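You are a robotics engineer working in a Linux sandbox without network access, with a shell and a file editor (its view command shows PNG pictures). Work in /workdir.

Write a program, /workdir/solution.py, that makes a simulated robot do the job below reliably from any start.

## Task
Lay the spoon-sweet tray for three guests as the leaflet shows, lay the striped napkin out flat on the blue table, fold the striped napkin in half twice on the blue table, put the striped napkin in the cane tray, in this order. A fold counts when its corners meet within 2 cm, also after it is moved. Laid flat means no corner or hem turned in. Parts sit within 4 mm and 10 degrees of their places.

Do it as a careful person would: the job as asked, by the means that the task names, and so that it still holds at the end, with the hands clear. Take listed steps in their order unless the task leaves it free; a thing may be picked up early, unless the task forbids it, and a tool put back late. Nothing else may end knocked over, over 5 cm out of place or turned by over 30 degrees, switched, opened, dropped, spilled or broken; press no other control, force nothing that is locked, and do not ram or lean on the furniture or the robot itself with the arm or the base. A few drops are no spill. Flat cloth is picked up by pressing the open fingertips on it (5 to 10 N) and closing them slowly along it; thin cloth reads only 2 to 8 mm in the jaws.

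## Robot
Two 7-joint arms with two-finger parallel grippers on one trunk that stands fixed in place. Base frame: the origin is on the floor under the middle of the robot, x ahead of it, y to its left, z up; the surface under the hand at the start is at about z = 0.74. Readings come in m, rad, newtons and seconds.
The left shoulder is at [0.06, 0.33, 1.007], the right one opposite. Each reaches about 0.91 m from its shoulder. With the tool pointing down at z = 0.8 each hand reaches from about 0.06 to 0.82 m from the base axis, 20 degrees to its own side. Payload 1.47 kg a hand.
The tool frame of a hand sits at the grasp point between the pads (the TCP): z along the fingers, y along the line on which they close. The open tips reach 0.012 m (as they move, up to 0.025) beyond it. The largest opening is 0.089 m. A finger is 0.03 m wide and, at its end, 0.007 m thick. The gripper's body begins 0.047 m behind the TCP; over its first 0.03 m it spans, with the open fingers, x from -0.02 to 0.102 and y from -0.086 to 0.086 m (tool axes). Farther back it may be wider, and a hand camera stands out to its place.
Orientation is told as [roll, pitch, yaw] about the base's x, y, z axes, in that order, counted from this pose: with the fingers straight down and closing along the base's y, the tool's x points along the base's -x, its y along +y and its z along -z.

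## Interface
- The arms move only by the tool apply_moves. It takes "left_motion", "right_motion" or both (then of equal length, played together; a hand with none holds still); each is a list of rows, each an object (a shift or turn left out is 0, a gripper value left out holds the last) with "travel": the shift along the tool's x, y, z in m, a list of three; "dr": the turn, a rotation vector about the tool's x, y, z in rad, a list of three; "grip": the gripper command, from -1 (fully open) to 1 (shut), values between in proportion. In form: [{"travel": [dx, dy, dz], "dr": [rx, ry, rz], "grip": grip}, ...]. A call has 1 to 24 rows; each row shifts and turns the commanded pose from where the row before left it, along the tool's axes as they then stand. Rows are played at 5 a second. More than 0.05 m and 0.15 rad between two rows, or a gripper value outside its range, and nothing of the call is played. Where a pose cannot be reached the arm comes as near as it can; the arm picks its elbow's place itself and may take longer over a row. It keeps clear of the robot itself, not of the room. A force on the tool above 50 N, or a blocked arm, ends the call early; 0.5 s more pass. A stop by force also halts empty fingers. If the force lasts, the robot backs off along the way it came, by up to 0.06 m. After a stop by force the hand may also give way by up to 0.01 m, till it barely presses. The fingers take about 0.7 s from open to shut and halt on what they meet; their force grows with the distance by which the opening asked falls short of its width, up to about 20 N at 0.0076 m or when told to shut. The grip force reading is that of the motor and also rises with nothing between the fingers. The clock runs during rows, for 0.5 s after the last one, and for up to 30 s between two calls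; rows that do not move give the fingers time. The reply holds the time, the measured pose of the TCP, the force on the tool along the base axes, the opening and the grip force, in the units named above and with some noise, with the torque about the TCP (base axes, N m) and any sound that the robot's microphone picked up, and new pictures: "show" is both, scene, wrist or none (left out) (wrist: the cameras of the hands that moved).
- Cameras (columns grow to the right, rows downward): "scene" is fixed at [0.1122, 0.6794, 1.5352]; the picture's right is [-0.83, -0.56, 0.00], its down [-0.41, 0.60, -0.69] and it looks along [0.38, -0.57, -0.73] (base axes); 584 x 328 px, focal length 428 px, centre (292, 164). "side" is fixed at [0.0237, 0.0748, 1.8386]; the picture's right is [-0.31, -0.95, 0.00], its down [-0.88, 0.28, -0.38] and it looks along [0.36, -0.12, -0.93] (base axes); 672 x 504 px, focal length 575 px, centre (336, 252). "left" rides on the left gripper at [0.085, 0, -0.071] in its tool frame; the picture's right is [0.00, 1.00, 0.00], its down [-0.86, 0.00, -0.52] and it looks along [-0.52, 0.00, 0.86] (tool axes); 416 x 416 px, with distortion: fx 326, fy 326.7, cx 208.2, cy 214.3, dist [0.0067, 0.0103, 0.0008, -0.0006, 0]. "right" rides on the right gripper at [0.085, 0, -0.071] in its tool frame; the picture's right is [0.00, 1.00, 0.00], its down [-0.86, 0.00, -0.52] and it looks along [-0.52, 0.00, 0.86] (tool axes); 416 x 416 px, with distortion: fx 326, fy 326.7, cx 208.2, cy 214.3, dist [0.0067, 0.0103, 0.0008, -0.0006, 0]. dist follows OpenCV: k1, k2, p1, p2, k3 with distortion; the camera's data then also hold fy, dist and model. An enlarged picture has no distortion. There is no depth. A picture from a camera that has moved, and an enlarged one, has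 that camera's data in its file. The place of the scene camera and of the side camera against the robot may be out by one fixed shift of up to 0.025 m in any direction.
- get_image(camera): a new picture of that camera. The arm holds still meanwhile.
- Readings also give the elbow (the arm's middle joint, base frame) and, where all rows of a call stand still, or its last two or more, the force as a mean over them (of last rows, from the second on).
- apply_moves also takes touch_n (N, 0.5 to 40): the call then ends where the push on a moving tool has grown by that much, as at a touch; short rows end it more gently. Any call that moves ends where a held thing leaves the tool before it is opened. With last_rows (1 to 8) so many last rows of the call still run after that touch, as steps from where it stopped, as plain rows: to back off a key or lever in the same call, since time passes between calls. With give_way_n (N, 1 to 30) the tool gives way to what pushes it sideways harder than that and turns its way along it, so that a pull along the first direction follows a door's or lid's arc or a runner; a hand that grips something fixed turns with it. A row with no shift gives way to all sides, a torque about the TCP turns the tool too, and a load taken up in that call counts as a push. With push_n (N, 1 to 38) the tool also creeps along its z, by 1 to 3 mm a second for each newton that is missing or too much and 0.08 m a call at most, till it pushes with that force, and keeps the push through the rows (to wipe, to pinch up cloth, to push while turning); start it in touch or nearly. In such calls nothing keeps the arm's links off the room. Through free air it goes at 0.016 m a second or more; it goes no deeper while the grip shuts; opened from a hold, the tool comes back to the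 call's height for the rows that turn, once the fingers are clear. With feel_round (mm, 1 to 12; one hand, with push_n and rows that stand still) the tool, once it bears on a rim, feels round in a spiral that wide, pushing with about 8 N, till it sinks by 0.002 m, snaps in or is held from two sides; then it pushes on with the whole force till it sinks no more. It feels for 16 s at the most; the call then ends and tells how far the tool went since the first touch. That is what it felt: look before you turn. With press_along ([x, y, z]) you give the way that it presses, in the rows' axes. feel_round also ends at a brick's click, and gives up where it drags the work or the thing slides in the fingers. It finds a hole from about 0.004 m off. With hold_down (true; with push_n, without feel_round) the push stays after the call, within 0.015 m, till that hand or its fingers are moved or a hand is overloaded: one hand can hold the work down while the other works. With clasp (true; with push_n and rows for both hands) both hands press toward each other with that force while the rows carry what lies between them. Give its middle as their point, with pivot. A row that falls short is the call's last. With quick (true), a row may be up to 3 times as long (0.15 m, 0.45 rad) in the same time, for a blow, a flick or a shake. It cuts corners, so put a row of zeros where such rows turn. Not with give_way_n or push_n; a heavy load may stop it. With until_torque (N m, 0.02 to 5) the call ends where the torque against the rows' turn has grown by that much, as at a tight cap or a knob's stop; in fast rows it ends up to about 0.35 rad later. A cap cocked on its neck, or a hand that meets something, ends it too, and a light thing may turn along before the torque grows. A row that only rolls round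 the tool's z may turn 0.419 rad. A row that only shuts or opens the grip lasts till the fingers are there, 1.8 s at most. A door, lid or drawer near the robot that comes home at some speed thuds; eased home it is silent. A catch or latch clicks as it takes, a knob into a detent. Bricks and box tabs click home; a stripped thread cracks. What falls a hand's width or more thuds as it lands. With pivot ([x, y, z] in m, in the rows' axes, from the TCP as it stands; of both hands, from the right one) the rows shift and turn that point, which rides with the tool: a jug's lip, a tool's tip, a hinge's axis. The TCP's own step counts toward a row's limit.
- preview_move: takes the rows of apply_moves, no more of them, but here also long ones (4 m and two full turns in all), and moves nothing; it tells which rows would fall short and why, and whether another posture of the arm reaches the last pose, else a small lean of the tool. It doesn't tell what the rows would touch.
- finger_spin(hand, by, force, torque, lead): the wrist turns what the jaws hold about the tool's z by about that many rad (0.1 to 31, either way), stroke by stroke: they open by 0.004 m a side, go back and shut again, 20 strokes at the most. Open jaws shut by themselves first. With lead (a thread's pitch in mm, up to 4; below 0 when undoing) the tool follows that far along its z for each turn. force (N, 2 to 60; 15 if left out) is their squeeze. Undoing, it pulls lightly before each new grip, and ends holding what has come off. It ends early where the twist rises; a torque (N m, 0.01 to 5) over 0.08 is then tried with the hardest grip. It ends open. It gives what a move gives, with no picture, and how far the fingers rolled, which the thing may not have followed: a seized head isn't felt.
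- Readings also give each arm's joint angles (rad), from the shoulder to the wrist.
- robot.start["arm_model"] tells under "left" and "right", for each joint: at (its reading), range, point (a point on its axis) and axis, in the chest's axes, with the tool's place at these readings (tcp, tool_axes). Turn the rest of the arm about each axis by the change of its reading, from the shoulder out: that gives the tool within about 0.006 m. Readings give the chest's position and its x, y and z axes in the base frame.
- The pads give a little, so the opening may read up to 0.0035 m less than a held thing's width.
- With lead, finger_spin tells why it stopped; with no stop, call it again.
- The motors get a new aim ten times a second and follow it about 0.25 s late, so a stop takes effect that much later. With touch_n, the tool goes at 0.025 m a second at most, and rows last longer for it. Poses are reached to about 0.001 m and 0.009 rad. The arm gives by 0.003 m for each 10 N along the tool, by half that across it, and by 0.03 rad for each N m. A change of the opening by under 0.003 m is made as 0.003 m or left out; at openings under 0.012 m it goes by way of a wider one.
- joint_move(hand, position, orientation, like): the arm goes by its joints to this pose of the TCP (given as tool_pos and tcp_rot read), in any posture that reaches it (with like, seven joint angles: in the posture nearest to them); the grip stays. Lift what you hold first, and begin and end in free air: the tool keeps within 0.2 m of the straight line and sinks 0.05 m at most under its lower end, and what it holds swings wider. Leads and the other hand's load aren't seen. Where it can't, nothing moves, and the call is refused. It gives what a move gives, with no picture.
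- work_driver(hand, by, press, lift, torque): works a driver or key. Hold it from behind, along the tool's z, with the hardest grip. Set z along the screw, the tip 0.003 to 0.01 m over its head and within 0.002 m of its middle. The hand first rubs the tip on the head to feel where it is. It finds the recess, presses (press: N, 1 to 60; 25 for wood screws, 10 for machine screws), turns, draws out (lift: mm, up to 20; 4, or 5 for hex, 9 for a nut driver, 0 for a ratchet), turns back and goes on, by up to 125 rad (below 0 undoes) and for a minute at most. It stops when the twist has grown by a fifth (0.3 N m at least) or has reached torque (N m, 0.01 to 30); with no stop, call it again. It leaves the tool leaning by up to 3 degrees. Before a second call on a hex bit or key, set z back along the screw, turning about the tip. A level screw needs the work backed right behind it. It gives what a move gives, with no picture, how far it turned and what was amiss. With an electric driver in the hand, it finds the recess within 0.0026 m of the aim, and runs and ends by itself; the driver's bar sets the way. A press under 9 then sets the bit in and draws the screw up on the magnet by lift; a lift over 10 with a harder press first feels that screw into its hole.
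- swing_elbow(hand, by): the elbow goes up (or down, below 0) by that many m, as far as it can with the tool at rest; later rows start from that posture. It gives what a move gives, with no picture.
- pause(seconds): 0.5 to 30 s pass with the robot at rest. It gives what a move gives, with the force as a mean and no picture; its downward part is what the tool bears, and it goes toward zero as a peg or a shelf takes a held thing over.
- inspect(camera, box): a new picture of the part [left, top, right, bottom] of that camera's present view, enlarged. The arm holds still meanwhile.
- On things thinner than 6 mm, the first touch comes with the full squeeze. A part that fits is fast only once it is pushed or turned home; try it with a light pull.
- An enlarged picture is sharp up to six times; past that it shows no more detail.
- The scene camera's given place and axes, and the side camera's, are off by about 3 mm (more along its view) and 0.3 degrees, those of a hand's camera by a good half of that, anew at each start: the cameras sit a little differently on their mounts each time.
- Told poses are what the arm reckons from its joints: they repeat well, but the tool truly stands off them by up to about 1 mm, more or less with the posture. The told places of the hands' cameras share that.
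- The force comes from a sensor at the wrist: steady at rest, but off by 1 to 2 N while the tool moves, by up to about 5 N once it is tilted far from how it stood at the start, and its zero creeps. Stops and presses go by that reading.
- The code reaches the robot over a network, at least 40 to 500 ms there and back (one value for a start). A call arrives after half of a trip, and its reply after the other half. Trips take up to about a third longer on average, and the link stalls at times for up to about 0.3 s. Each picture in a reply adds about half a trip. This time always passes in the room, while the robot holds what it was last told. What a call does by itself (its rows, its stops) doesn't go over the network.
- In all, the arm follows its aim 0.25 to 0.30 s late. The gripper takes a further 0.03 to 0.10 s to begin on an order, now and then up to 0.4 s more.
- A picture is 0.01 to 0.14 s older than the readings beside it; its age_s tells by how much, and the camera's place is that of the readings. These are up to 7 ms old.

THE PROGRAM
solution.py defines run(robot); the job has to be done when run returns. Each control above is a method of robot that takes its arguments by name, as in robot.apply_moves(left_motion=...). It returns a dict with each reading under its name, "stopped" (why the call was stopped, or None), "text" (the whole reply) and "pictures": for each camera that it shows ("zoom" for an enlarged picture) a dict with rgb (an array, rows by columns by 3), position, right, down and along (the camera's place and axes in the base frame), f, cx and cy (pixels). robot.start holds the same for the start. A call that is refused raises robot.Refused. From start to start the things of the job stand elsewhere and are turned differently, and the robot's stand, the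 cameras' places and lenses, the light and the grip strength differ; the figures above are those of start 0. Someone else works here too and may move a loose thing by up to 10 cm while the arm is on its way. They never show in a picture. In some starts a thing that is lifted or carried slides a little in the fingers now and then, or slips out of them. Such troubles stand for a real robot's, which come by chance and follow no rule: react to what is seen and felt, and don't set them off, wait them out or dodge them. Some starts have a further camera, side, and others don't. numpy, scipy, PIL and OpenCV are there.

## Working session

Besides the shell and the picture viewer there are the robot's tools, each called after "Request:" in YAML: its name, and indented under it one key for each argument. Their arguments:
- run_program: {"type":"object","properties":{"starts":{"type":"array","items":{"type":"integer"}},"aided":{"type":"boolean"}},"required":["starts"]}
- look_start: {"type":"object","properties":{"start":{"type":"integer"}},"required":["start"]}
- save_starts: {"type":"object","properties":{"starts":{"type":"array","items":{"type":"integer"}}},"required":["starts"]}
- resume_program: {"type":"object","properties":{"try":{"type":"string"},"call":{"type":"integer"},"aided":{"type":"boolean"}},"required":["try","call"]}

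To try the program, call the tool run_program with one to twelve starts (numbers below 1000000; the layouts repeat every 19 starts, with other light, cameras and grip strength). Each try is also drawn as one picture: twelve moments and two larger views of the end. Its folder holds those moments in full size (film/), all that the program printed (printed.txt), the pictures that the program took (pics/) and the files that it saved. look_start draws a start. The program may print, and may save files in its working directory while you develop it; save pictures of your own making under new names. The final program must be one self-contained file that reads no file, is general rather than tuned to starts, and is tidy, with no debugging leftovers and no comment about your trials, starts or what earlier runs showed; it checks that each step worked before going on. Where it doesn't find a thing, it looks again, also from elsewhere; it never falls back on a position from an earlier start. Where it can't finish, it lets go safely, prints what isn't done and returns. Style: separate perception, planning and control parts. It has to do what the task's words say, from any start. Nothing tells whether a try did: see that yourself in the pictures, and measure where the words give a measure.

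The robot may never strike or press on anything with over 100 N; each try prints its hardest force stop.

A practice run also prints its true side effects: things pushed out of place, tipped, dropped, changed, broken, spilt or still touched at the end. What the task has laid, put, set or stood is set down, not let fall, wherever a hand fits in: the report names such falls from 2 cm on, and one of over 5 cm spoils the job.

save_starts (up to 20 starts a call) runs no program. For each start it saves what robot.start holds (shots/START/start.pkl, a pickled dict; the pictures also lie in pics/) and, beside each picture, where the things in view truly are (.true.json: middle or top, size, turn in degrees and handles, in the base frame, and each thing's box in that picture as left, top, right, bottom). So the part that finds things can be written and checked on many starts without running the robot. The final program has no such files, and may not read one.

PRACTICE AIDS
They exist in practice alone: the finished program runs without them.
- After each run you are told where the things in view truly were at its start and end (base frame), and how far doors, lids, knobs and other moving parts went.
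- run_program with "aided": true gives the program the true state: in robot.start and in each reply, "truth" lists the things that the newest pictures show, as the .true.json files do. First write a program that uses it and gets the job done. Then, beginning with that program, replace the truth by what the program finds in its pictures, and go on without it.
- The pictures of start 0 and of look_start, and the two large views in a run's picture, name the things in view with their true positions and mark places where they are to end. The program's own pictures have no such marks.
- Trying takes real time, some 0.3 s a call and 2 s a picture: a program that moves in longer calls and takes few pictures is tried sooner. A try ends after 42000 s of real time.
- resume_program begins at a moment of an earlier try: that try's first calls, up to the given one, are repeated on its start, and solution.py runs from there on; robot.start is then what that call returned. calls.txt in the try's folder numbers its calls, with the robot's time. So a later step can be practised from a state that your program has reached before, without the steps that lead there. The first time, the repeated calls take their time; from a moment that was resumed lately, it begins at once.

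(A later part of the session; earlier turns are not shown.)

```bash
cd /workdir; cat dev/p3b_napkin.py
```

```text
FINGERTIP = patch(np.linspace(-0.014, 0.014, 15), np.linspace(0.0005, 0.0065, 4))
STOW_OPENING = 0.06
PRESS_OPENING = 0.07
WIPE_OPENINGS = np.linspace(0.01, 0.066, 12)
TIP_LENGTH = 0.025
LEAN = 0.5
SCOOP_YAW, SCOOP_LEAN, SCOOP_OPENING, OVERHANG = 0.45, 0.9, 0.085, 0.044
HALF_DIAGONAL = NAPKIN_SIDE / 4 * np.sqrt(2)
HANGING_DIAGONAL = 0.166


@dataclass
class Style:
    """A way to pinch: a light push well inside the edge takes the top layer alone, a firm one takes all.
    `cover` is the share of each fingertip that lies on the cloth; `turn` turns the jaws from across a hem to along it."""
    opening: float
    push: float
    cover: float = 1.0
    inset: float = 0.0
    turn: float = 0.0


PLAIN = Style(0.038, 6, 0.55)
OTHER_STYLES = [Style(0.038, 3, inset=0.004), Style(0.038, 4, 0.5, turn=np.pi / 2), PLAIN,
                Style(0.044, 3, inset=0.025), Style(0.05, 7, inset=0.012)]
FOLD_STYLES = [Style(0.037, 7, inset=0.008), Style(0.044, 8, inset=0.008)]
CLAMP_OPENING = 0.064


def plan_site(table, solids):
    """Where the napkin can lie flat with room round it and in reach of both hands."""
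    ground, grid = Grid((0.05, -0.75), (0.95, 0.55), 0.002), Grid((0.3, -0.5), (0.7, 0.3), 0.004)
    free = 0.01 - table.gap(ground.xy)
    for solid in solids:
        free = np.minimum(free, solid.gap(ground.xy) - 0.2 * np.clip(solid.lift + solid.kind.height - 0.04, 0, 0.12))
    steps, best = np.linspace(-0.5, 0.5, 14) * NAPKIN_SIDE, None
    for yaw in np.arange(-0.4, 0.7, 0.05):
        site = Thing(NAPKIN, np.zeros(2), yaw)
        room = ground.read(free, grid.xy[:, :, None] + site.outward(patch(steps, steps))).min(-1)
        reach = np.ones(grid.shape)
        for hand, end in itertools.product(HANDS, (-1, 1)):
            out = np.linalg.norm(grid.xy + site.outward((end * 0.13, SIDE[hand] * 0.12)) - SHOULDER[hand][:2], axis=-1)
            reach = np.minimum(reach, np.minimum(0.70 - out, out - 0.24))
        merit = np.minimum(room, 0.03) + 0.05 * room + 0.2 * np.minimum(reach, 0.1) + np.minimum(reach, 0.02) - 0.02 * abs(yaw)
        cell = np.unravel_index(merit.argmax(), grid.shape)
        if best is None or merit[cell] > best[0]:
            best = merit[cell], Thing(NAPKIN, grid.xy[cell], yaw)
    return best[1]


def overview_pose(hand, spot, distance, turn=0.0):
    """A pose that looks straight down on a spot, or at a slant where that is out of reach."""
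    yaw = bearing(spot - SHOULDER[hand][:2]) + np.pi + turn
    poses = [viewing_pose(lifted(spot, 0), distance, yaw, slant, 0.1) for slant in (0.1, 0.0, 0.2, -0.1, 0.3, -0.2, -0.35)]
    return max(poses, key=lambda pose: min(reach_margin(hand, pose), 0.02))


def plan_pivot(site, solids):
    """The spot near the site where the napkin has room to turn round."""
    spots = site.xy + patch(*[np.arange(-0.08, 0.081, 0.004)] * 2)
    room = np.min([solid.gap(spots) for solid in solids], 0) - NAPKIN_SIDE / np.sqrt(2)
    return spots[(np.minimum(room, 0.012) - 0.1 * np.linalg.norm(spots - site.xy, axis=1)).argmax()]


def folding_place(site):
    """Where the napkin is to lie between its folds: near its site, and well before the right shoulder."""
    return np.array([site.xy[0] - 0.02, np.clip(site.xy[1], -0.24, -0.17)])


def near_edge(table, y):
    """The point of the table's near edge at a y."""
    track = patch(np.arange(0, 0.7, 0.001), y)
    return track[np.argmax(table.gap(track) < 0)]


def has_drop(table):
    """Whether cloth can hang down between the table and the robot's stand."""
    return near_edge(table, -0.2)[0] > STAND_FRONT + 0.055


def scooping_place(table):
    """The point of the table's edge, beside the robot's stand, where a finger can get under the folded napkin."""
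    return near_edge(table, STAND_END - 0.08)


def way_out(table):
    """The places, one after the other, by which the folded napkin's middle gets past the right shoulder
    until its open corner juts out over the table's edge."""
    edge = scooping_place(table)
    x = max(edge[0] + 0.075, 0.32)
    return [np.array([x + 0.01, -0.27]), np.array([x, -0.42]), edge + (HALF_DIAGONAL + 0.004 - OVERHANG) * heading(SCOOP_YAW)]


def plan_shift(basket, site, pivot, table, solids):
    """The shortest way to slide the cane tray well clear of where the napkin is to lie, to turn, and to go out by."""
    shifts = [length * heading(angle) for length in np.arange(0, 0.45, 0.01) for angle in np.arange(-2.4, 0.8, 0.1)]
    stops = way_out(table)
    lane = np.vstack(np.linspace(stops[:-1], stops[1:], 6))

    def room(shift):
        halfway, end = (Thing(BASKET, basket.xy + part * shift, basket.yaw) for part in (0.5, 1.0))
        edge = np.vstack([halfway.corners(), end.corners()])
        return min(site.gap(end.corners()).min() - 0.07, end.gap(pivot) - NAPKIN_SIDE / np.sqrt(2) - 0.02,
                   end.gap(lane).min() - HALF_DIAGONAL - 0.02, 2 * (0.03 - table.gap(edge).max()),
                   0.66 - dist(end.xy, SHOULDER["right"][:2]), *(solid.gap(edge).min() - 0.01 for solid in solids), 0.0)

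    return max(shifts, key=room)


def rim_grasp(basket, shift, solids):
    """The pose with the jaws astride a wall of the cane tray that is best in reach before and after a shift."""
    def merit(pose):
        ends = [pose, pose.moved(shift)]
        return (min(*(reach_margin("right", end) for end in ends), 0.04) - 0.03 * abs(unit(pose.xy - basket.xy) @ turn2(np.pi / 2) @ unit(shift))
                + min(clearance(ends, hand_points(0.03), solids).min(), 0.02))

    return max((Pose(lifted(basket.xy + 0.092 * heading(wall), 0.037), wall + turn)
                for wall in basket.yaw + np.arange(4) * np.pi / 2 for turn in (-np.pi / 2, np.pi / 2)), key=merit)


def fingertips_at(hand, xy, height, yaw, lean):
    """The pose with the shut fingertips at a point, leaning along the arm as far as its reach asks for."""
    out, best = unit(xy - SHOULDER[hand][:2]), None
    for extra in sorted(np.linspace(-0.7, 0.7, 15), key=abs) if height > 0.03 else (0.0,):
        pose = Pose([0, 0, 0], yaw, lean + extra * out)
        pose = pose.at(lifted(xy, height) - TIP_LENGTH * pose.R[:, 2])
        margin = reach_margin(hand, pose)
        if best is None or margin > best[0]:
            best = margin, pose
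        if margin > 0.008:
            break
    return best[1]


@dataclass
class Line:
    """The level line between the hands' fingertips. Its yaw is the way ahead, with the left hand on the left;
    `tilt` leans the fingers that way, and `splay` toward each other. A line without span is one hand's place."""
    middle: np.ndarray
    yaw: float
    span: float
    height: float = 0.0
    tilt: float = 0.0
    splay: float = 0.0

    @staticmethod
    def between(left, right):
        return Line((left + right) / 2, bearing(left - right) - np.pi / 2, dist(left, right))

    def end(self, hand):
        return self.middle + SIDE[hand] * self.span / 2 * heading(self.yaw + np.pi / 2)

    def moved(self, ahead, height, tilt=0.0):
        return replace(self, middle=self.middle + ahead * heading(self.yaw), height=height, tilt=tilt)

    def lean(self, hand):
        return turn2(self.yaw) @ (self.tilt, -SIDE[hand] * self.splay)

    def pose(self, hand, turn):
        return fingertips_at(hand, self.end(hand), self.height, self.yaw + turn, self.lean(hand))


def hoist(first, last):
    """Lines that lead from the table up to where the cloth hangs, rising before they go across."""
    return [replace(first, middle=first.middle + (last.middle - first.middle) * t ** 1.5, yaw=first.yaw + (last.yaw - first.yaw) * t ** 1.5,
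                    height=first.height + (last.height - first.height) * np.sin(t * np.pi / 2), tilt=last.tilt * t ** 1.5)
            for t in np.linspace(0, 1, 7)[1:]]


def touching_down(last, way, length, run, dip=0.008):
    """The two lines between which hanging cloth first touches the table, while it is already on its way."""
    lower = last.moved(-way * (length - dip + run - 0.007), length - dip)
    return [lower.moved(-way * 2.3 * (dip + 0.014), length + 0.014), lower]


def drape(last, way, length, run, dip=0.008):
    """Lines along which cloth of a length, hanging from the hands, is drawn onto the table in the way ahead (1)
    or back (-1), and is drawn on by `run` to straighten it."""
    return touching_down(last, way, length, run, dip) + [
        last.moved(-way * 0.035, 0.035, last.tilt), last.moved(0, last.height + 0.012, last.tilt), last]


def over_edge(table, last, length, aside=0.0):
    """Lines along which cloth of a length is lowered beyond the table's near edge and drawn up over it.
    Its hem then never meets the table end on, and what was bent under is pulled straight."""
    yaw = last.yaw + wrap(table.yaw - last.yaw, np.pi / 2)
    track = last.middle - np.outer(np.arange(0, 0.6, 0.002), heading((yaw + last.yaw) / 2 + aside))
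    edge, radius = replace(last, middle=track[np.argmax(table.gap(track) > 0)], yaw=yaw), length - 0.035
    return [edge.moved(-0.025, length + 0.02, -LEAN), edge.moved(-0.025, radius, -LEAN),
            *(edge.moved(radius * np.sin(angle), radius * np.cos(angle), -LEAN) for angle in (0.4, 0.9)),
            last.moved(-0.035, 0.035, last.tilt), last.moved(0, last.height + 0.012, last.tilt), last]


def room_along(lines, solids):
    """The least distance from the solids of cloth that hangs or trails from a row of lines."""
    across = np.array([np.linspace(line.end("left"), line.end("right"), 10) for line in lines])
    return min(solid.gap(np.linspace(across[:-1], across[1:], 8)).min() for solid in solids)


@dataclass
class Pinch:
    """Where open jaws press on the cloth, and how the hand moves while they shut."""
    xy: np.ndarray
    closing: np.ndarray
    style: Style
    shift: np.ndarray = (0.0, 0.0)
    lean: np.ndarray = (0.0, 0.0)

    def pose(self, hand):
        return fingertips_at(hand, self.xy, 0.0, bearing(self.closing) + np.pi / 2, np.array(self.lean))


def pinch_near(cloth, xy, closing, style):
    """The spot nearest to a point at which both open fingertips lie on the cloth."""
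    spots = xy + patch(*[np.arange(-0.07, 0.07, 0.0015)] * 2)
    axes = np.array([turn2(np.pi / 2) @ closing, closing])
    tips = [spots[:, None] + side * (FINGERTIP + (0, style.opening / 2)) @ axes for side in (-1, 1)]
    covered = np.min([(cloth.grid.read(cloth.inside, tip) > style.inset).mean(1) for tip in tips], 0)
    return spots[(np.linalg.norm(spots - xy, axis=1) + np.maximum(style.cover - covered, 0)).argmin()]


@dataclass
class Carry:
    """Cloth is pinched, taken up along some lines and laid down along others; `turns` are the tools' yaws on a line."""
    pinches: dict
    turns: dict
    up: list
    down: list
    margin: float

    def start_pose(self, hand):
        return self.pinches[hand].pose(hand)

    def poses(self, lines):
        return {hand: [line.pose(hand, turn) for line in lines] for hand, turn in self.turns.items()}


def plan_carry(pinches, first, up, down, solids):
    """Turns each tool the way round that leaves the most room to its joints, to the things about and to the other arm."""
    options, best = {hand: [] for hand in pinches}, None
    for (hand, pinch), sign in itertools.product(pinches.items(), (1, -1)):
        pinch = replace(pinch, closing=sign * pinch.closing)
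        turn = bearing(pinch.closing) + np.pi / 2 - first.yaw
        poses = [pinch.pose(hand)] + [line.pose(hand, turn) for line in up + down]
        twists = np.array([arm_posture(hand, pose)[2] for pose in poses])
        swept = poses[:1] + [a.mix(b, t) for a, b in zip(poses, poses[1:]) for t in np.arange(1, 0, -0.03 / max(dist(a.p, b.p), 0.03))]
        margin = min(*(reach_margin(hand, pose) for pose in poses), 2 - np.abs(np.diff(twists)).max(initial=0),
                     clearance(swept, hand_points(pinch.style.opening), solids).min() + 0.005)
        options[hand].append((pinch, turn, poses, margin, np.abs(twists - np.pi).max()))
    for choice in itertools.product(*options.values()):
        chosen, turns, tracks, margins, twists = zip(*choice)
        apart = [arms_apart(dict(zip(pinches, poses))) - 0.004 for poses in zip(*tracks) if len(poses) == 2]
        margin = min([*margins, *apart])
        merit = min(margin, 0.015) - 0.001 * sum(twists)
        if best is None or merit > best[0]:
            best = merit, Carry(dict(zip(pinches, chosen)), dict(zip(pinches, turns)), up, down, margin)
    return best[1]


def plan_tug(cloth, tip, style, hanging, site, solids):
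    """One hand draws a tip of the napkin across its site: low over the table, or with a length of it hanging."""
    across = turn2(np.pi / 2) @ tip.outward
    pinch, carries = Pinch(pinch_near(cloth, tip.xy, across, replace(style, cover=style.cover ** 2)), across, style), []
    first = Line(pinch.xy, bearing(tip.outward), 0.0)
    for swing, radius in itertools.product((1.1, 1.4, 0.7, 1.8, 0.0, -0.7, -1.4, -1.8, 2.4, -2.4), (0.14, 0.1)):
        last = Line(site.xy + radius * heading(first.yaw + swing), first.yaw + (1 if hanging else 0.6) * swing, 0.0, 0.006)
        down = drape(last, 1, hanging, 0.0) if hanging else [replace(last, height=0.025), last]
        up = hoist(first, down[0]) if hanging else [replace(first, height=0.025)]
        carries.append(plan_carry({"right": pinch}, first, up, down, solids))
        if carries[-1].margin > 0.008:
            break
    return max(carries, key=lambda carry: carry.margin)


def hem_pinches(cloth, hem, style):
    """Pinches that plough up the ends of a hem, the line that the hands then hold,
    the way ahead (1) or back (-1) that leads out of the napkin, and how much of it will hang."""
    way, pinches = -np.sign((cloth.centre - hem.middle) @ heading(hem.yaw)), {}
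    for hand in HANDS:
        inward = -way * heading(hem.yaw + way * SIDE[hand] * style.turn)
        pinches[hand] = Pinch(pinch_near(cloth, hem.end(hand), inward, style), inward, style, inward * style.opening / 2)
    first = Line.between(*(pinches[hand].xy + pinches[hand].shift for hand in HANDS))
    return pinches, first, way, NAPKIN_SIDE - style.opening * np.cos(style.turn) - style.inset - 0.005


def plan_spreading(cloth, left, right, style, site, table, solids):
    """Both hands take two tips, let the napkin hang from them, and draw it onto its site:
    over the table's edge if they hold its far side."""
    (pinches, first, way, hanging), carries = hem_pinches(cloth, Line.between(left.xy, right.xy), style), []
    last = Line(site.outward((way * (hanging - NAPKIN_SIDE / 2), 0)), first.yaw + wrap(site.yaw - first.yaw), first.span, 0.004)
    landings = [over_edge(table, last, hanging, aside) for aside in (0.0, -0.2, 0.2) if way > 0 and has_drop(table)]
    landings += [drape(replace(last, middle=last.middle + aside * heading(last.yaw + np.pi / 2)), way, hanging, run)
                 for run, aside in ((0.04, 0.0), (0.02, 0.0), (0.0, 0.0), (0.0, 0.025))]
    for down in landings:
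        widest = [replace(line, span=NAPKIN_SIDE + 0.006) for line in down]
        carries.append(plan_carry(pinches, first, hoist(first, down[0]), widest, solids))
        if down[0].tilt:
            carries[-1].margin = min(carries[-1].margin, room_along(widest, solids))
        if carries[-1].margin > (0.002 if down[0].tilt else 0.008):
            break
    return max(carries, key=lambda carry: carry.margin)


@dataclass
class Stroke:
    """The poses through which one hand goes while its fingertips press on the napkin."""
    hand: str
    poses: list
    margin: float


def plan_wipe(flaw, solids):
    """As the jaws open, one finger keeps pressing on its spot and the other skims outward over a flaw."""
    anchor, wipes = lifted(flaw.xy - max(0.073, 2 * flaw.depth + 0.025) * flaw.outward, 0.001), []
    for hand, side in itertools.product(HANDS[::-1], (1, -1)):
        poses = []
        for opening in WIPE_OPENINGS:
            lean = flaw.outward * np.arcsin(OPT['gap'] / (opening + 0.007))
            pose = Pose([0, 0, 0], bearing(side * flaw.outward) - np.pi / 2, lean)
            poses.append(pose.at(anchor - pose.R @ (0.0, -side * (opening / 2 + 0.007), tip_length(opening))))
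        margin = min(*(room_alone(hand, pose.moved(up=up)) for pose in poses[::len(poses) - 1] for up in (0.0, 0.05)),
                     *(clearance([pose], hand_points(opening), solids)[0] for pose, opening in zip(poses, WIPE_OPENINGS)))
        wipes.append(Stroke(hand, poses, margin))
    return max(wipes, key=lambda wipe: min(wipe.margin, 0.01))


def plan_sliding(stops, table, solids):
    """Open jaws press on the napkin's middle and take it through stops, each a place and the turn up to there."""
    strokes = []
    for hand, yaw in itertools.product(HANDS[::-1], np.arange(8) * np.pi / 4):
        poses = [Pose(lifted(xy, tip_length(PRESS_OPENING)), yaw + turned) for xy, turned in stops]
        twists = np.array([arm_posture(hand, pose)[2] for pose in poses])
        fingertips = poses[-1].xy + np.vstack([side * (FINGERTIP + (0, PRESS_OPENING / 2)) for side in (-1, 1)]) @ turn2(poses[-1].yaw).T
        strokes.append(Stroke(hand, poses, min(*(room_alone(hand, pose) for pose in poses), 2 - np.abs(np.diff(twists)).max(),
                                               clearance(poses, hand_points(PRESS_OPENING), solids).min(),
                                               0.005 - table.gap(fingertips).max())))
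    return max(strokes, key=lambda stroke: min(stroke.margin, 0.02))


def turning_at(xy, turn):
    """Stops that turn the napkin on the spot."""
    return [(xy, turn * part) for part in np.linspace(0, 1, 8)]


def edge_merit(cloth, a, b):
    """How likely two tips are the ends of one of the napkin's hems."""
    length, ahead = dist(a.xy, b.xy), turn2(np.pi / 2) @ unit(b.xy - a.xy)
    across = (cloth.outline - a.xy) @ ahead
    beyond = min(across.max(), -across.min())
    if length < 0.12:
        return -np.inf
    return (sum(tip.likeness + 0.5 * min(tip.turn, 1.4) for tip in (a, b)) - 25 * beyond
            - (20 if cloth.share > 0.8 else 6) * max(NAPKIN_SIDE - 0.005 - length, 0) - 30 * max(length - NAPKIN_SIDE - 0.012, 0))


def choose_spreading(cloth, shunned, style, site, table, solids):
    """The carry by the likeliest hem that both hands reach, rather one that ends at none of the shunned spots,
    and the turn of the napkin that would bring a much better hem to the front."""
    def merit(pair):
        return edge_merit(cloth, *pair) - 0.3 * sum(dist(tip.xy, spot) < 0.07 for spot in shunned for tip in pair)

    pairs = sorted((pair for pair in itertools.permutations(cloth.tips(), 2) if merit(pair) > -0.5), key=merit, reverse=True)
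    if not pairs:
        return None, 0.0
    best = Line.between(*(tip.xy for tip in pairs[0]))
    turn = wrap(site.yaw - best.yaw - np.pi * ((cloth.centre - best.middle) @ heading(best.yaw) < 0)) if cloth.share > 0.7 else 0.0
    for left, right in pairs:
        if abs(wrap(Line.between(left.xy, right.xy).yaw - site.yaw)) < 2.1:
            carry = plan_spreading(cloth, left, right, style, site, table, solids)
            note('EDGE', left, right, merit((left, right)), carry.margin, 'best', merit(pairs[0]))
            if carry.margin > -0.002:
                return carry, turn * (merit(pairs[0]) > merit((left, right)) + 0.25)
    return None, turn


def plan_flip(cloth, flaw, site, solids):
    """Both hands let the napkin hang by a hem far from a flaw, lay its lower part down on its face,
    and the rest back over that."""
    corners, carries = cloth.corners(), []
    hems = [Line.between(corners[k], corners[k - step]) for k in range(4) for step in (1, 3)]
    for hem, shift in itertools.product(hems, patch((0.0, -0.04, 0.04), (0.02, -0.01))):
        if dist(hem.middle, flaw.xy) > 0.22 and abs(wrap(hem.yaw - site.yaw)) < 2.2:
            pinches, first, way, hanging = hem_pinches(cloth, replace(hem, span=hem.span - 0.008), PLAIN)
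            middle, upper = Line(site.outward(shift), first.yaw + wrap(site.yaw - first.yaw), first.span), hanging - 0.17
            turning = middle.moved(-way * 0.115, upper + 0.004)
            down = touching_down(turning.moved(-way * upper, 0), -way, hanging, 0.04) + [
                turning, middle.moved(-way * 0.03, 0.03), middle.moved(0, 0.018), middle.moved(0, 0.008)]
            carries.append(plan_carry(pinches, first, hoist(first, down[0]), down, solids))
            if carries[-1].margin > 0.006:
                break
    return max(carries, key=lambda carry: carry.margin, default=None)


def fold_pinches(line, style):
    return {hand: Pinch(line.end(hand), heading(line.yaw), style, lean=line.lean(hand)) for hand in HANDS}


def held_line(line, style):
    """The stretch of a middle line that the fingertips hold; over a short one the hands lean apart."""
    return replace(line, span=line.span - 2 * style.inset, splay=0.06 * (line.span < 0.75 * NAPKIN_SIDE))


def middle_lines(cloth):
    """The lines that the napkin can be folded along, each both ways round, with the length of the halves."""
    corners = cloth.frame()
    middles = (corners + np.roll(corners, -1, 0)) / 2
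    lines = [(Line.between(middles[k], middles[k - 2]), dist(middles[k - 1], middles[k - 3]) / 2) for k in range(4)]
    return [(line, length) for line, length in lines if line.span < 2.4 * length]


def plan_fold(cloth, folds, site, table, solids):
    """Both hands pinch up the ends of the middle line that faces the robot best, let the halves hang together,
    and draw them onto the table: over its edge where there is room for that."""
    style, best = FOLD_STYLES[folds], None
    line, length = min(middle_lines(cloth), key=lambda option: abs(wrap(option[0].yaw - 0.2)))
    first, hanging = held_line(line, style), length - style.opening / 2
    options = itertools.product((True, False) if has_drop(table) else (False,), (0.0, 0.25, 0.5),
                                patch(np.arange(-0.09, 0.07, 0.03), np.arange(-0.06, 0.1, 0.03)))
    for by_edge, yaw, shift in sorted(options, key=lambda option: (not option[0], 2 * option[1] + 10 * np.linalg.norm(option[2]))):
        middle = Line(folding_place(site) + shift, first.yaw + wrap(yaw - first.yaw), first.span - 0.003, splay=first.splay)
        half = Thing(Kind("napkin", (length / 2, first.span / 2 + style.inset), 0.0, 0.0), middle.middle, middle.yaw)
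        last = middle.moved(hanging - length / 2, 0.008, -LEAN)
        down = over_edge(table, last, hanging) if by_edge else drape(last, 1, hanging, 0.02)
        raised = replace(first, height=hanging + 0.024)
        up = [raised, *hoist(raised, replace(down[0], height=raised.height))[1::2]]
        margin = min(-table.gap(half.corners()).max() - 0.01, room_along(down, solids) - 0.015, room_along(up[1:], solids) + 0.01,
                     *(solid.gap(half.corners()).min() - 0.01 for solid in solids))
        if best and margin <= best.margin:
            continue
        carry = plan_carry(fold_pinches(first, style), first, up, down[1:], solids)
        carry.margin = min(carry.margin, margin)
        if best is None or carry.margin > best.margin:
            best = carry
        if best.margin > 0.003:
            break
    return best


def plan_ridge(carry, bound, loose):
    """The pose in which one hand props up its end of a middle line, and the other hand's pose astride
    the far end of the ridge that this raises."""
    start, end = carry.pinches[bound], carry.pinches[loose]
    way = unit(end.xy - start.xy)
    return (replace(start, lean=0.4 * way).pose(bound).moved(up=OPT['prop']),
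            replace(end, xy=end.xy - 0.012 * way, lean=-0.12 * way).pose(loose).moved(up=OPT['clamp']))


def scoop_pose(point, yaw, lean, opening=0.0):
    """The pose with the jaws one over the other, the lower fingertip at a point, and the fingers leaning the way of `yaw`."""
    pose = Pose([0, 0, 0], yaw + np.pi / 2, lean * heading(yaw))
    return pose.at(point - pose.R @ (0.0, opening / 2, tip_length(opening)))


def plan_scoop(edge):
    """The way of the lower fingertip: down outside of a corner that juts out over a point of the table's edge,
    in under it, and up with it."""
    return [lifted(edge - out * heading(SCOOP_YAW), height) for out, height in
            ((0.066, 0.07), (0.066, -0.045), (0.015, -0.045), (0.018, -0.012), (0.012, 0.006))]


def plan_hoisting(grip, length):
    """Poses that lift a length of cloth by its corner without drawing it over the table's edge."""
    ahead = np.append(heading(SCOOP_YAW), 0.0)
    return [scoop_pose(grip + length * ((1 - np.cos(angle)) * ahead + (np.sin(angle) + 0.1 * angle ** 2) * UP),
                       SCOOP_YAW, SCOOP_LEAN * (1 - angle / 2)) for angle in np.linspace(0.3, 1.5, 5)]


def plan_stowing(length, basket, solids):
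    """The napkin, hanging by its open corner, is laid on a corner of the cane tray's rim and drawn in along the diagonal."""
    strokes = []
    for yaw in basket.yaw + (np.arange(4) + 0.5) * np.pi / 2:
        ahead = np.append(heading(yaw), 0.0)
        rim, middle = lifted(basket.xy, basket.kind.height) + 0.126 * ahead, lifted(basket.xy, 0.0)
        poses = [scoop_pose(rim + 0.012 * ahead + (length + up) * UP, yaw, 0.2) for up in (0.025, -0.012)]
        poses += [scoop_pose(rim + (length - 0.012) * (np.cos(angle) * UP - np.sin(angle) * ahead), yaw, 0.2 + 0.4 * angle)
                  for angle in (0.4, 0.8, 1.2)]
        poses += [scoop_pose(middle - (length - HALF_DIAGONAL - short) * ahead + height * UP, yaw, 0.75)
                  for short, height in ((0.018, 0.04), (0.004, 0.02))]
        twists = np.array([arm_posture("right", pose)[2] for pose in poses])
        strokes.append(Stroke("right", poses, min(*(room_alone("right", pose) for pose in poses), 2 - np.abs(np.diff(twists)).max(),
                                                  clearance(poses, hand_points(0.0), solids).min())))
    return max(strokes, key=lambda stroke: min(stroke.margin, 0.03) - 0.003 * abs(wrap(stroke.poses[0].yaw - np.pi / 2 - SCOOP_YAW)))


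def plan_fetching(stripes, basket, site, solids):
    """One hand lifts the napkin out of the cane tray by any part, and draws it onto its site."""
    xy = basket.outward(np.clip(basket.inward(stripes.xy), -0.04, 0.04))
    first = Line(xy, bearing(site.xy - xy), 0.0)
    down = drape(Line(site.xy + 0.08 * heading(first.yaw), first.yaw, 0.0, 0.006), 1, 0.18, 0.0)
    pinch = Pinch(xy, heading(basket.yaw), Style(0.05, 10))
    return plan_carry({"right": pinch}, first, [replace(first, height=0.25)], down, [solid for solid in solids if solid is not basket])
```

```bash
cd /workdir; cat dev/p4_control.py dev/p9_run.py; echo ------; cat dev/xl.py dev/xr.py; echo -----; cat dev/xj.py; echo ----; cat dev/build.py dev/debug.py dev/sum.sh
```

```text
# ======================================================================================
# Control
# ======================================================================================

ROW_TIME = 0.2
ROWS_PER_CALL = 24
ROW_TURN = 0.14
STILL = {"travel": [0.0, 0.0, 0.0]}


def grip_command(opening):
    return float(np.clip(1 - 2 * opening / MAX_OPENING, -1, 1))


def row_between(a, b):
    return {"travel": (a.R.T @ (b.p - a.p)).tolist(), "dr": Rotation.from_matrix(a.R.T @ b.R).as_rotvec().tolist()}


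class Arms:
    """Moves the hands along straight stretches and keeps the newest readings."""

    def __init__(self, robot):
        self.robot = robot
        self.readings = robot.start

    def pose(self, hand):
        p = np.array(self.readings[hand + "_tool_pos"])
        R = Rotation.from_euler("xyz", self.readings[hand + "_tcp_rot"]).as_matrix() @ TOOL_DOWN
        last_joint = self.readings[hand + "_joint angles"][6] * (1 if hand == "left" else -1)
        return Pose.from_axes(p, R, bearing(p - 0.2 * R[:, 2] - SHOULDER[hand]) + np.pi + last_joint)

    def opening(self, hand):
        return self.readings[hand + "_width"]

    def squeeze(self, hand):
        return self.readings[hand + "_grip_force"]

    def force(self, hand):
        return np.array(self.readings[hand + "_ft_force"])

    def play(self, rows, **options):
        """Plays rows and tells how the call ended: done, touch, lost, short or blocked."""
        self.readings = self.robot.apply_moves(**{hand + "_motion": r for hand, r in rows.items()}, **options)
        stopped = self.readings["stopped"]
        if stopped:
            return "touch" if "as was asked" in stopped else "lost" if "held" in stopped else "blocked"
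        return "short" if "out of reach" in self.readings["text"] else "done"

    def rows(self, ways, speed, opening=None):
        """Rows of equal number that take each hand through its poses."""
        tracks = {hand: [self.pose(hand)] for hand in ways}
        for goals in zip(*ways.values()):
            goals = {hand: wound(hand, goal) for hand, goal in zip(ways, goals)}
            steps = 1
            for hand, b in goals.items():
                a = tracks[hand][-1]
                steps = max(steps, dist(a.p, b.p) / (speed * ROW_TIME),
                            (abs(b.yaw - a.yaw) + dist(a.lean, b.lean)) / ROW_TURN)
            steps = int(np.ceil(steps))
            for hand, b in goals.items():
                a = tracks[hand][-1]
                tracks[hand] += [a.mix(b, (i + 1) / steps) for i in range(steps)]
        grip = {} if opening is None else {"grip": grip_command(opening)}
        return {hand: [dict(row_between(a, b), **grip) for a, b in zip(track, track[1:])] for hand, track in tracks.items()}

    def follow(self, ways, speed=0.22, opening=None, **options):
        rows = self.rows(ways, speed, opening)
        count = len(next(iter(rows.values())))
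        for first in range(0, count, ROWS_PER_CALL):
            outcome = self.play({hand: r[first:first + ROWS_PER_CALL] for hand, r in rows.items()}, **options)
            if outcome != "done":
                return outcome
        return "done"

    def go(self, hand, *poses, **options):
        return self.follow({hand: poses}, **options)

    def settle(self, hand, pose, point=(0.0, 0.0, 0.0), tolerance=0.0004):
        """Takes out what the joints' friction leaves of a move, judged at a point that rides with the tool."""
        for _ in range(4):
            now = self.pose(hand)
            off = pose.p + pose.R @ point - now.p - now.R @ point
            if np.linalg.norm(off * [1, 1, 0.3]) < tolerance:
                break
            self.go(hand, now.at(now.p + off))

    def set_opening(self, hands, opening, rows=2, **options):
        """Opens or shuts the jaws evenly over a number of rows."""
        ramps = {hand: np.linspace(grip_command(self.opening(hand)), grip_command(opening), rows + 1)[1:]
                 for hand in hands}
        return self.play({hand: [{"grip": float(g)} for g in ramp] for hand, ramp in ramps.items()}, **options)

    def rest(self, seconds=0.5):
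        self.readings = self.robot.pause(seconds=seconds)

    def raise_elbow(self, hand):
        """Swings the elbow back over the line from shoulder to hand if it has drifted aside."""
        pose = self.pose(hand)
        ahead = unit((pose.p - 0.247 * pose.R[:, 2] - SHOULDER[hand])[:2])
        elbow = np.array(self.readings[hand + "_elbow"]) - SHOULDER[hand]
        if abs(ahead[0] * elbow[1] - ahead[1] * elbow[0]) > 0.06:
            try:
                self.readings = self.robot.swing_elbow(hand=hand, by=0.15)
            except self.robot.Refused:
                pass

    def unwind(self, hand):
        """Where the shoulder has wound up, brings it back with the hand staying where it is, high in free air."""
        joints, pose = list(self.readings[hand + "_joint angles"]), self.pose(hand)
        if abs(joints[2]) > 0.6:
            joints[:3] = -SIDE[hand] * bearing(arm_links(hand, pose)[0]), 0.0, 0.0
            joints[4] = 0.0
            try:
                self.readings = self.robot.joint_move(hand=hand, position=self.readings[hand + "_tool_pos"],
                                                      orientation=self.readings[hand + "_tcp_rot"], like=joints)
            except self.robot.Refused:
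                pass
            note('UNWIND', hand, self.readings[hand + "_joint angles"])

    def picture(self, hand):
        return self.robot.get_image(camera=hand)["pictures"][hand]


class Setback(Exception):
    """An attempt that failed in a way that another one may mend."""


def persist(complaint, step, *arguments, attempts=6):
    """Repeats a step after each setback, and gives up with the complaint in the end."""
    for _ in range(attempts):
        try:
            return step(*arguments)
        except Setback as setback:
            note('SETBACK', setback)
            reason = setback
    raise Trouble(f"{complaint}: {reason}")


class Bench:
    """The arms, their cameras and the scene: looking, and getting about."""

    def __init__(self, robot):
        self.arms, self.scene = Arms(robot), Scene()
        self.mounts = {hand: np.zeros(6) for hand in HANDS}
        self.tints = {hand: TABLE_TINT for hand in HANDS}
        self.calibrated = set()

    def look(self, hand):
        arms = self.arms
        view = View(arms.picture(hand), hand, arms.pose(hand), arms.opening(hand), self.mounts[hand], self.tints[hand])
        self.tints[hand] = view.tint
        return view

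    def travel(self, hand, goal, opening=None, load=np.zeros((0, 3)), solids=None):
        """Takes a hand, with the points of its load, over whatever stands in between."""
        start = self.arms.pose(hand)
        body = np.vstack([hand_points(self.arms.opening(hand) if opening is None else opening), load])
        route = plan_route(hand, start, goal, body, self.scene.solids() if solids is None else solids)
        if opening is not None and route[0].height > start.height + 0.005:
            self.arms.go(hand, route[0])
        outcome = self.arms.go(hand, *route, opening=opening)
        if outcome == "short":
            self.arms.raise_elbow(hand)
            outcome = self.arms.go(hand, *route[-2:])
        return outcome

    def park(self, hand):
        if dist(self.arms.pose(hand).p, PARKED[hand].p) > 0.02:
            self.travel(hand, PARKED[hand])
        self.arms.unwind(hand)

    def take_turn(self, hand):
        """Clears the table for one hand."""
        self.park(HANDS[hand == "left"])

    def survey(self):
        """Looks the whole table over with both hands, from other places again while something is missing."""
        arms = self.arms
        arms.follow({hand: [arms.pose(hand).at_height(0.36)] for hand in HANDS})
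        arms.follow({hand: [survey_pose(hand, SURVEY_SPOTS[hand][0], 0.1)] for hand in HANDS}, opening=MAX_OPENING)
        for shift, slant in ((0.0, 0.1), (0.06, -0.1)):
            views = []
            for hand in HANDS:
                arms.raise_elbow(hand)
                for spot in SURVEY_SPOTS[hand]:
                    arms.go(hand, survey_pose(hand, np.add(spot, shift), slant))
                    views.append(self.look(hand))
                arms.go(hand, PARKED[hand])
            if self.scene.survey(views):
                break
        note('survey', [(t.kind.name, t.xy, round(t.yaw, 2), round(getattr(t, 'match', 0), 2)) for t in self.scene.standing()])
        return views

    def calibrate(self, hand, tray):
        """Finds how a hand's camera truly sits, from views of a tray with the tool turned on the spot."""
        if hand in self.calibrated:
            return
        views = []
        for pose in calibration_poses(hand, tray, self.scene.solids()):
            self.travel(hand, pose, MAX_OPENING)
            view, before = self.look(hand), tray.xy
            if self.scene.refresh(view, tray):
                views = (views if dist(before, tray.xy) < 0.009 else []) + [view.without(self.scene.upright())]
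        if len(views) >= 3:
            found = fit(views, tray, (0.008, 0.004, 0.002, 0.002), mount=self.mounts[hand])
            tray.xy, tray.yaw = found.xy, found.yaw
            self.calibrated.add(hand)
            note('mount', hand, self.mounts[hand] * 1000, found.score)


def run(robot):
    bench = Bench(robot)
    try:
        bench.survey()
        TrayLayer(bench).lay()
        NapkinFolder(bench).tidy_away()
    except Trouble as trouble:
        print("Not done:", trouble)
    for hand in HANDS:
        bench.park(hand)
------
def restore(robot, name):
    import os, pickle
    B = Bench(robot); B.arms.rest(); f = '/workdir/dev/state_%s.pk' % name
    if os.path.exists(f):
        st = pickle.load(open(f, 'rb')); B.scene.napkin = st.pop('napkin')
        for k, v in st.items():
            kind = {'table': None, 'tray': TRAY, 'block': BLOCK, 'basket': BASKET, 'leaflet': LEAFLET}[k]
            setattr(B.scene, k, Thing(kind or Kind('table', v[2], 0, 0), v[0], v[1]))
    else:
        B.survey(); pickle.dump(dict({k: (t.xy, t.yaw, t.kind.half) for k in ('table', 'tray', 'block', 'basket', 'leaflet') for t in [getattr(B.scene, k)]}, napkin=B.scene.napkin), open(f, 'wb'))
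    return B
def corners(robot): return np.array([t for t in robot.truth if t['name'] == 'striped napkin'][0]['own_corners'])
def _truth(self, tag):
    r = self.arms.robot; A = self.arms
    tips = np.array([A.pose(h).p + TIP_LENGTH * A.pose(h).R[:, 2] for h in HANDS])
    r.get_image(camera='right')
    t = [t for t in r.truth or [] if t['name'] == 'striped napkin']
    note('STAGE', tag, r.n, str(dict(tips=np.round(tips, 4).tolist(), C=t[0]['own_corners'] if t else None, w=[A.opening(h) for h in HANDS])))
def show(F, tag):
    r = F.arms.robot; r.get_image(camera='right'); p = F.arms.pose('right')
    t = [t for t in r.truth or [] if t['name'] == 'striped napkin']
    if not t: return note('SNAP', tag, r.n, 'unseen')
    C = np.array(t[0]['own_corners']); w = F.arms.opening('right'); D = (C - p.p) @ p.R - (0, w / 2, tip_length(w))
    note('SNAP', tag, r.n, '|'.join('%4.0f %4.0f %4.0f' % tuple(-1000 * d[::-1]) for d in D), 'E%.0f' % (1000 * max(dist(u, v) for u in C for v in C)), 'w%.1f' % (1000 * w))
_trace, _fold0, _wuf = NapkinFolder.trace, NapkinFolder.fold, NapkinFolder.work_upper_finger
def _fold(self, cloth, folds):
    self.folding = True
    try: _fold0(self, cloth, folds)
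    finally: self.folding = False
def _tr(self, carry, lines, speed=0.15):
    if getattr(self, 'folding', 0):
        note('LANDING', 'edge' if len(carry.down) == 6 else 'table')
        _trace(self, carry, carry.up, speed); _truth(self, 'H'); _trace(self, carry, carry.down, speed)
    else: _trace(self, carry, lines, speed)
def _w(self, opening, rows):
    _wuf(self, opening, rows)
    if not opening: show(self, 'shut')
NapkinFolder.fold, NapkinFolder.trace, NapkinFolder.work_upper_finger = _fold, _tr, _w
def run(robot):
    robot.tag = 'cloth'
    B = restore(robot, '221'); F = NapkinFolder(B); S = B.scene; A = B.arms
    F.make_room(); note('TRAY DONE')
    cloth = F.view(); F.spines = [bearing(cloth.centre - corners(robot)[:, :2].mean(0))]
    F.fetch = lambda s: None; OPT['rounds'] = 2
    F.fold_and_stow()
    persist("the cane tray is not back in its place", F.slide_basket, F.basket_home)
-----

import random
LIMIT = 75 * 60
def _truth(self, tag):
    r = self.arms.robot; A = self.arms
    tips = np.array([A.pose(h).p + TIP_LENGTH * A.pose(h).R[:, 2] for h in HANDS])
    r.get_image(camera='right')
    t = [t for t in r.truth or [] if t['name'] == 'striped napkin']
    note('STAGE', tag, r.n, str(dict(tips=np.round(tips, 4).tolist(), C=t[0]['own_corners'] if t else None, w=[A.opening(h) for h in HANDS])))
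def _fold(self, cloth, folds):
    carry = plan_fold(cloth, folds, self.wavy_hem, self.site, self.scene.table, self.scene.solids())
    if not carry or carry.margin < -0.008:
        note('NOFOLD', carry and carry.margin); self.spread(cloth); raise Setback("it lies out of reach")
    note('FOLD', carry.up[0], carry.down[-1], carry.margin, 'WAVY', round(float(np.sign(carry.down[-1].tilt) * self.wavy_hem @ heading(carry.up[0].yaw)), 2))
    (self.crease if folds else self.pinch_up)(cloth, carry)
    _truth(self, 'C')
    self.trace(carry, carry.up, 0.12)
    _truth(self, 'H')
    self.trace(carry, carry.down, 0.12)
    _truth(self, 'std')
    self.release(carry)
_spread = NapkinFolder.spread
def _sp(self, cloth):
    OPT['extra'] = random.choice((0.0, 0.008, 0.016)); note('OPT', 'extra=%g' % OPT['extra']); _spread(self, cloth)
NapkinFolder.spread = _sp
NapkinFolder.fold = _fold
_view = NapkinFolder.view
def _timed_view(self):
    if _time.time() - _T0 > LIMIT: raise Trouble('time')
    return _view(self)
NapkinFolder.view = _timed_view
def run(robot):
    random.seed(ticket()); OPT.update(rounds=90, again=True)
    B = Bench(robot); B.survey()
    try: TrayLayer(B).lay()
    except Trouble as t: note('TROUBLE', t)
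    note('TRAY DONE', robot.n); robot.tag = 'cloth'
    try: NapkinFolder(B).tidy_away()
    except Trouble as t: note('TROUBLE', t)
    for hand in HANDS: B.park(hand)
----
import sys,glob,re
args=sys.argv[1:]
src=''.join(open(f).read() for f in sorted(glob.glob('/workdir/dev/p[0-9]*.py'),key=lambda f:f.replace('_','0')))
if 'final' in args:
    src=re.sub(r'(?m)^\s*note\(.*\)\n','',src)
else:
    for a in args: src+='\n'+open(a).read()
    src+=open('/workdir/dev/debug.py').read()
open('/workdir/solution.py','w').write(src)
compile(src,'solution.py','exec')

# ---- debug wrapper (not in the final program)
import pickle as _pk, time as _time, builtins as _bi, traceback as _tb
_log = open('log.txt', 'w'); _T0 = _time.time()
def note(*a):
    if a and a[0] == 'HANG':
        if OPT.get('watch'):
            r = a[1]; A = Arms(r); A.readings = r.last; m = (A.pose('left').p + A.pose('right').p) / 2 - [0, 0, 0.14]; p = _SPY[0].start0
            d = m - p['position']; u = p['cx'] + p['f'] * (d @ p['right']) / (d @ p['along']); v = p['cy'] + p['f'] * (d @ p['down']) / (d @ p['along'])
            try: r.inspect(camera='scene', box=[int(max(u - 85, 0)), int(max(v - 85, 0)), int(min(u + 85, 584)), int(min(v + 85, 328))]); note('SNAP hang', r.n)
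            except Exception as e: note(e)
        return
    if a and a[0] == 'CLOTH':
        c = a[1]; t = [t for t in _SPY[0].truth or [] if t['name'] == 'striped napkin']; C = np.array(t[0]['own_corners']) if t else None
        return note('SNAP view', a[2], 'share %.2f' % c.share, 'box', np.round(2000 * np.sort(c.box().kind.half)).astype(int), 'd', round(1000 * c.flaw().depth),
                    *(['T', t[0]['lies_open'], [round(dist(C[i], C[j]) * 1000) for i, j in ((0, 1), (1, 2), (2, 3), (3, 0), (0, 2), (1, 3))], 'z', np.round((C[:, 2] - .74) * 1000).astype(int)] if t else []))
    with np.printoptions(precision=4, suppress=True, linewidth=200):
        _bi.print(*[round(x, 4) if isinstance(x, float) else x for x in a], file=_log); _log.flush()
Pose.__repr__ = lambda s: 'P(%.4f %.4f h%.4f y%.2f l%.2f,%.2f)' % (s.p[0], s.p[1], s.p[2]-TABLE_Z, s.yaw, *s.lean)
class Spy:
    def __init__(s, robot):
        s._r = robot; s.start = robot.start; s.Refused = robot.Refused; s.n = 0; s.last = robot.start; s.truth = robot.start.get('truth'); s.tag = ''; s.start0 = robot.start.get('pictures', {}).get('scene')
    def __getattr__(s, name):
        f = getattr(s._r, name)
        def call(**kw):
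            rep = f(**kw); s.n += 1
            import sys
            fr = sys._getframe(1); chain = []
            while fr and len(chain) < 9: chain.append(fr.f_code.co_name); fr = fr.f_back
            chain = [c for c in chain if c not in ('play', 'follow', 'go', 'picture', 'run', '_run', '<module>', '_run_code', '_run_module_as_main','<listcomp>','<genexpr>')][:3]
            if 'time_s' in rep:
                s.last = rep; A = Arms(s); A.readings = rep
                hs = [h for h in HANDS if h + '_motion' in kw or kw.get('hand') == h] or (list(HANDS) if name == 'pause' else [])
                ex = [l[:30]+'..'+l[-80:] if 'reach' in l else l[:75] for l in rep['text'].split('\n') if not l.startswith(('time_s','left_','right_','chest','left joints','right joints','stops so'))]
                ex = ['touch' if 'force on the tool changed' in e else e for e in ex]
                note('  #%d t%.0f/%.0f %s' % (s.n, rep['time_s'], _time.time()-_T0, '<'.join(chain)), *['%s %r F%s w%.4f g%.0f' % (h[0].upper(), A.pose(h), str(rep[h+'_ft_force']).replace(' ',''), rep[h+'_width'], rep[h+'_grip_force']) for h in hs], *ex)
            for k, p in rep.get('pictures', {}).items():
                s.truth = rep.get('truth')
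                _pk.dump(dict(p, truth=rep.get('truth'), camera=kw.get('camera'), box=kw.get('box'), readings={a: b for a, b in s.last.items() if a.startswith(('left_', 'right_', 'time'))}, chain=chain), open('c%03d.pkl' % s.n, 'wb'))
                nap = [t for t in rep.get('truth') or [] if t['name'] == 'striped napkin']
                note('  #%d pic %s %s' % (s.n, kw.get('camera'), '<'.join(chain)), *([str(nap[0]['own_corners']).replace(' ',''), nap[0]['lies_open']] if nap and s.tag == 'cloth' else []))
            return rep
        return call
_refresh = Scene.refresh
def _spy_refresh(self, view, thing, held=(), **kw):
    masked = view.without([o for o in (*self.upright(), *held) if o is not thing]); before = (thing.xy, thing.yaw)
    r = _refresh(self, view, thing, held, **kw)
    n = _SPY[0].n; _pk.dump(dict(n=n, kind=thing.kind.name, before=before, after=(thing.xy, thing.yaw), lift=thing.lift, clear=np.packbits(masked.clear), eye=view.eye, axes=view.axes, ok=r), open('f%03d_%s.pk' % (n, thing.kind.name[-4:]), 'wb'))
    return r
Scene.refresh = _spy_refresh
_align = Scene.align_tray
def _spy_align(self, view, landmark, held):
    masked = view.without([*self.upright(), held]); b = self.tray.xy; r = _align(self, view, landmark, held); n = _SPY[0].n
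    _pk.dump(dict(n=n, kind=landmark.kind.name, radius=landmark.kind.radius, before=(landmark.xy, landmark.yaw), after=(landmark.xy + self.tray.xy - b, landmark.yaw), lift=0, clear=np.packbits(masked.clear), eye=view.eye, axes=view.axes, ok=r), open('f%03d_align.pk' % n, 'wb'))
    return r
Scene.align_tray = _spy_align
_SPY = []
_run = run
def run(robot):
    try:
        _SPY.append(Spy(robot)); return _run(_SPY[0])
    except Exception:
        note(_tb.format_exc()); raise

Tip.__repr__ = lambda s: 'Tip(%.3f %.3f t%.1f l%.2f)' % (*s.xy, s.turn, s.likeness)
Line.__repr__ = lambda s: 'Line(%.3f %.3f y%.2f s%.3f h%.3f)' % (*s.middle, s.yaw, s.span, s.height)
def ticket():
    import os
    for i in range(100):
        try: os.close(os.open('/workdir/dev/tickets/%d' % i, os.O_CREAT | os.O_EXCL)); return i
        except FileExistsError: pass
def save(name, *things):
    _pk.dump(things, open(name, 'wb'))
for d in "$@"; do echo "== $d"; grep -h "DOWN\|SETBACK" $d/log.txt | sed 's/\[[^]]*\]//' | awk '/^DOWN/{printf "%s%.1f ", ($3==0?" "substr($2,1,1)":":""), $4*1000; next} {sub("SETBACK ",""); printf "[%s] ", $0}' | cut -c1-700; echo; done
```

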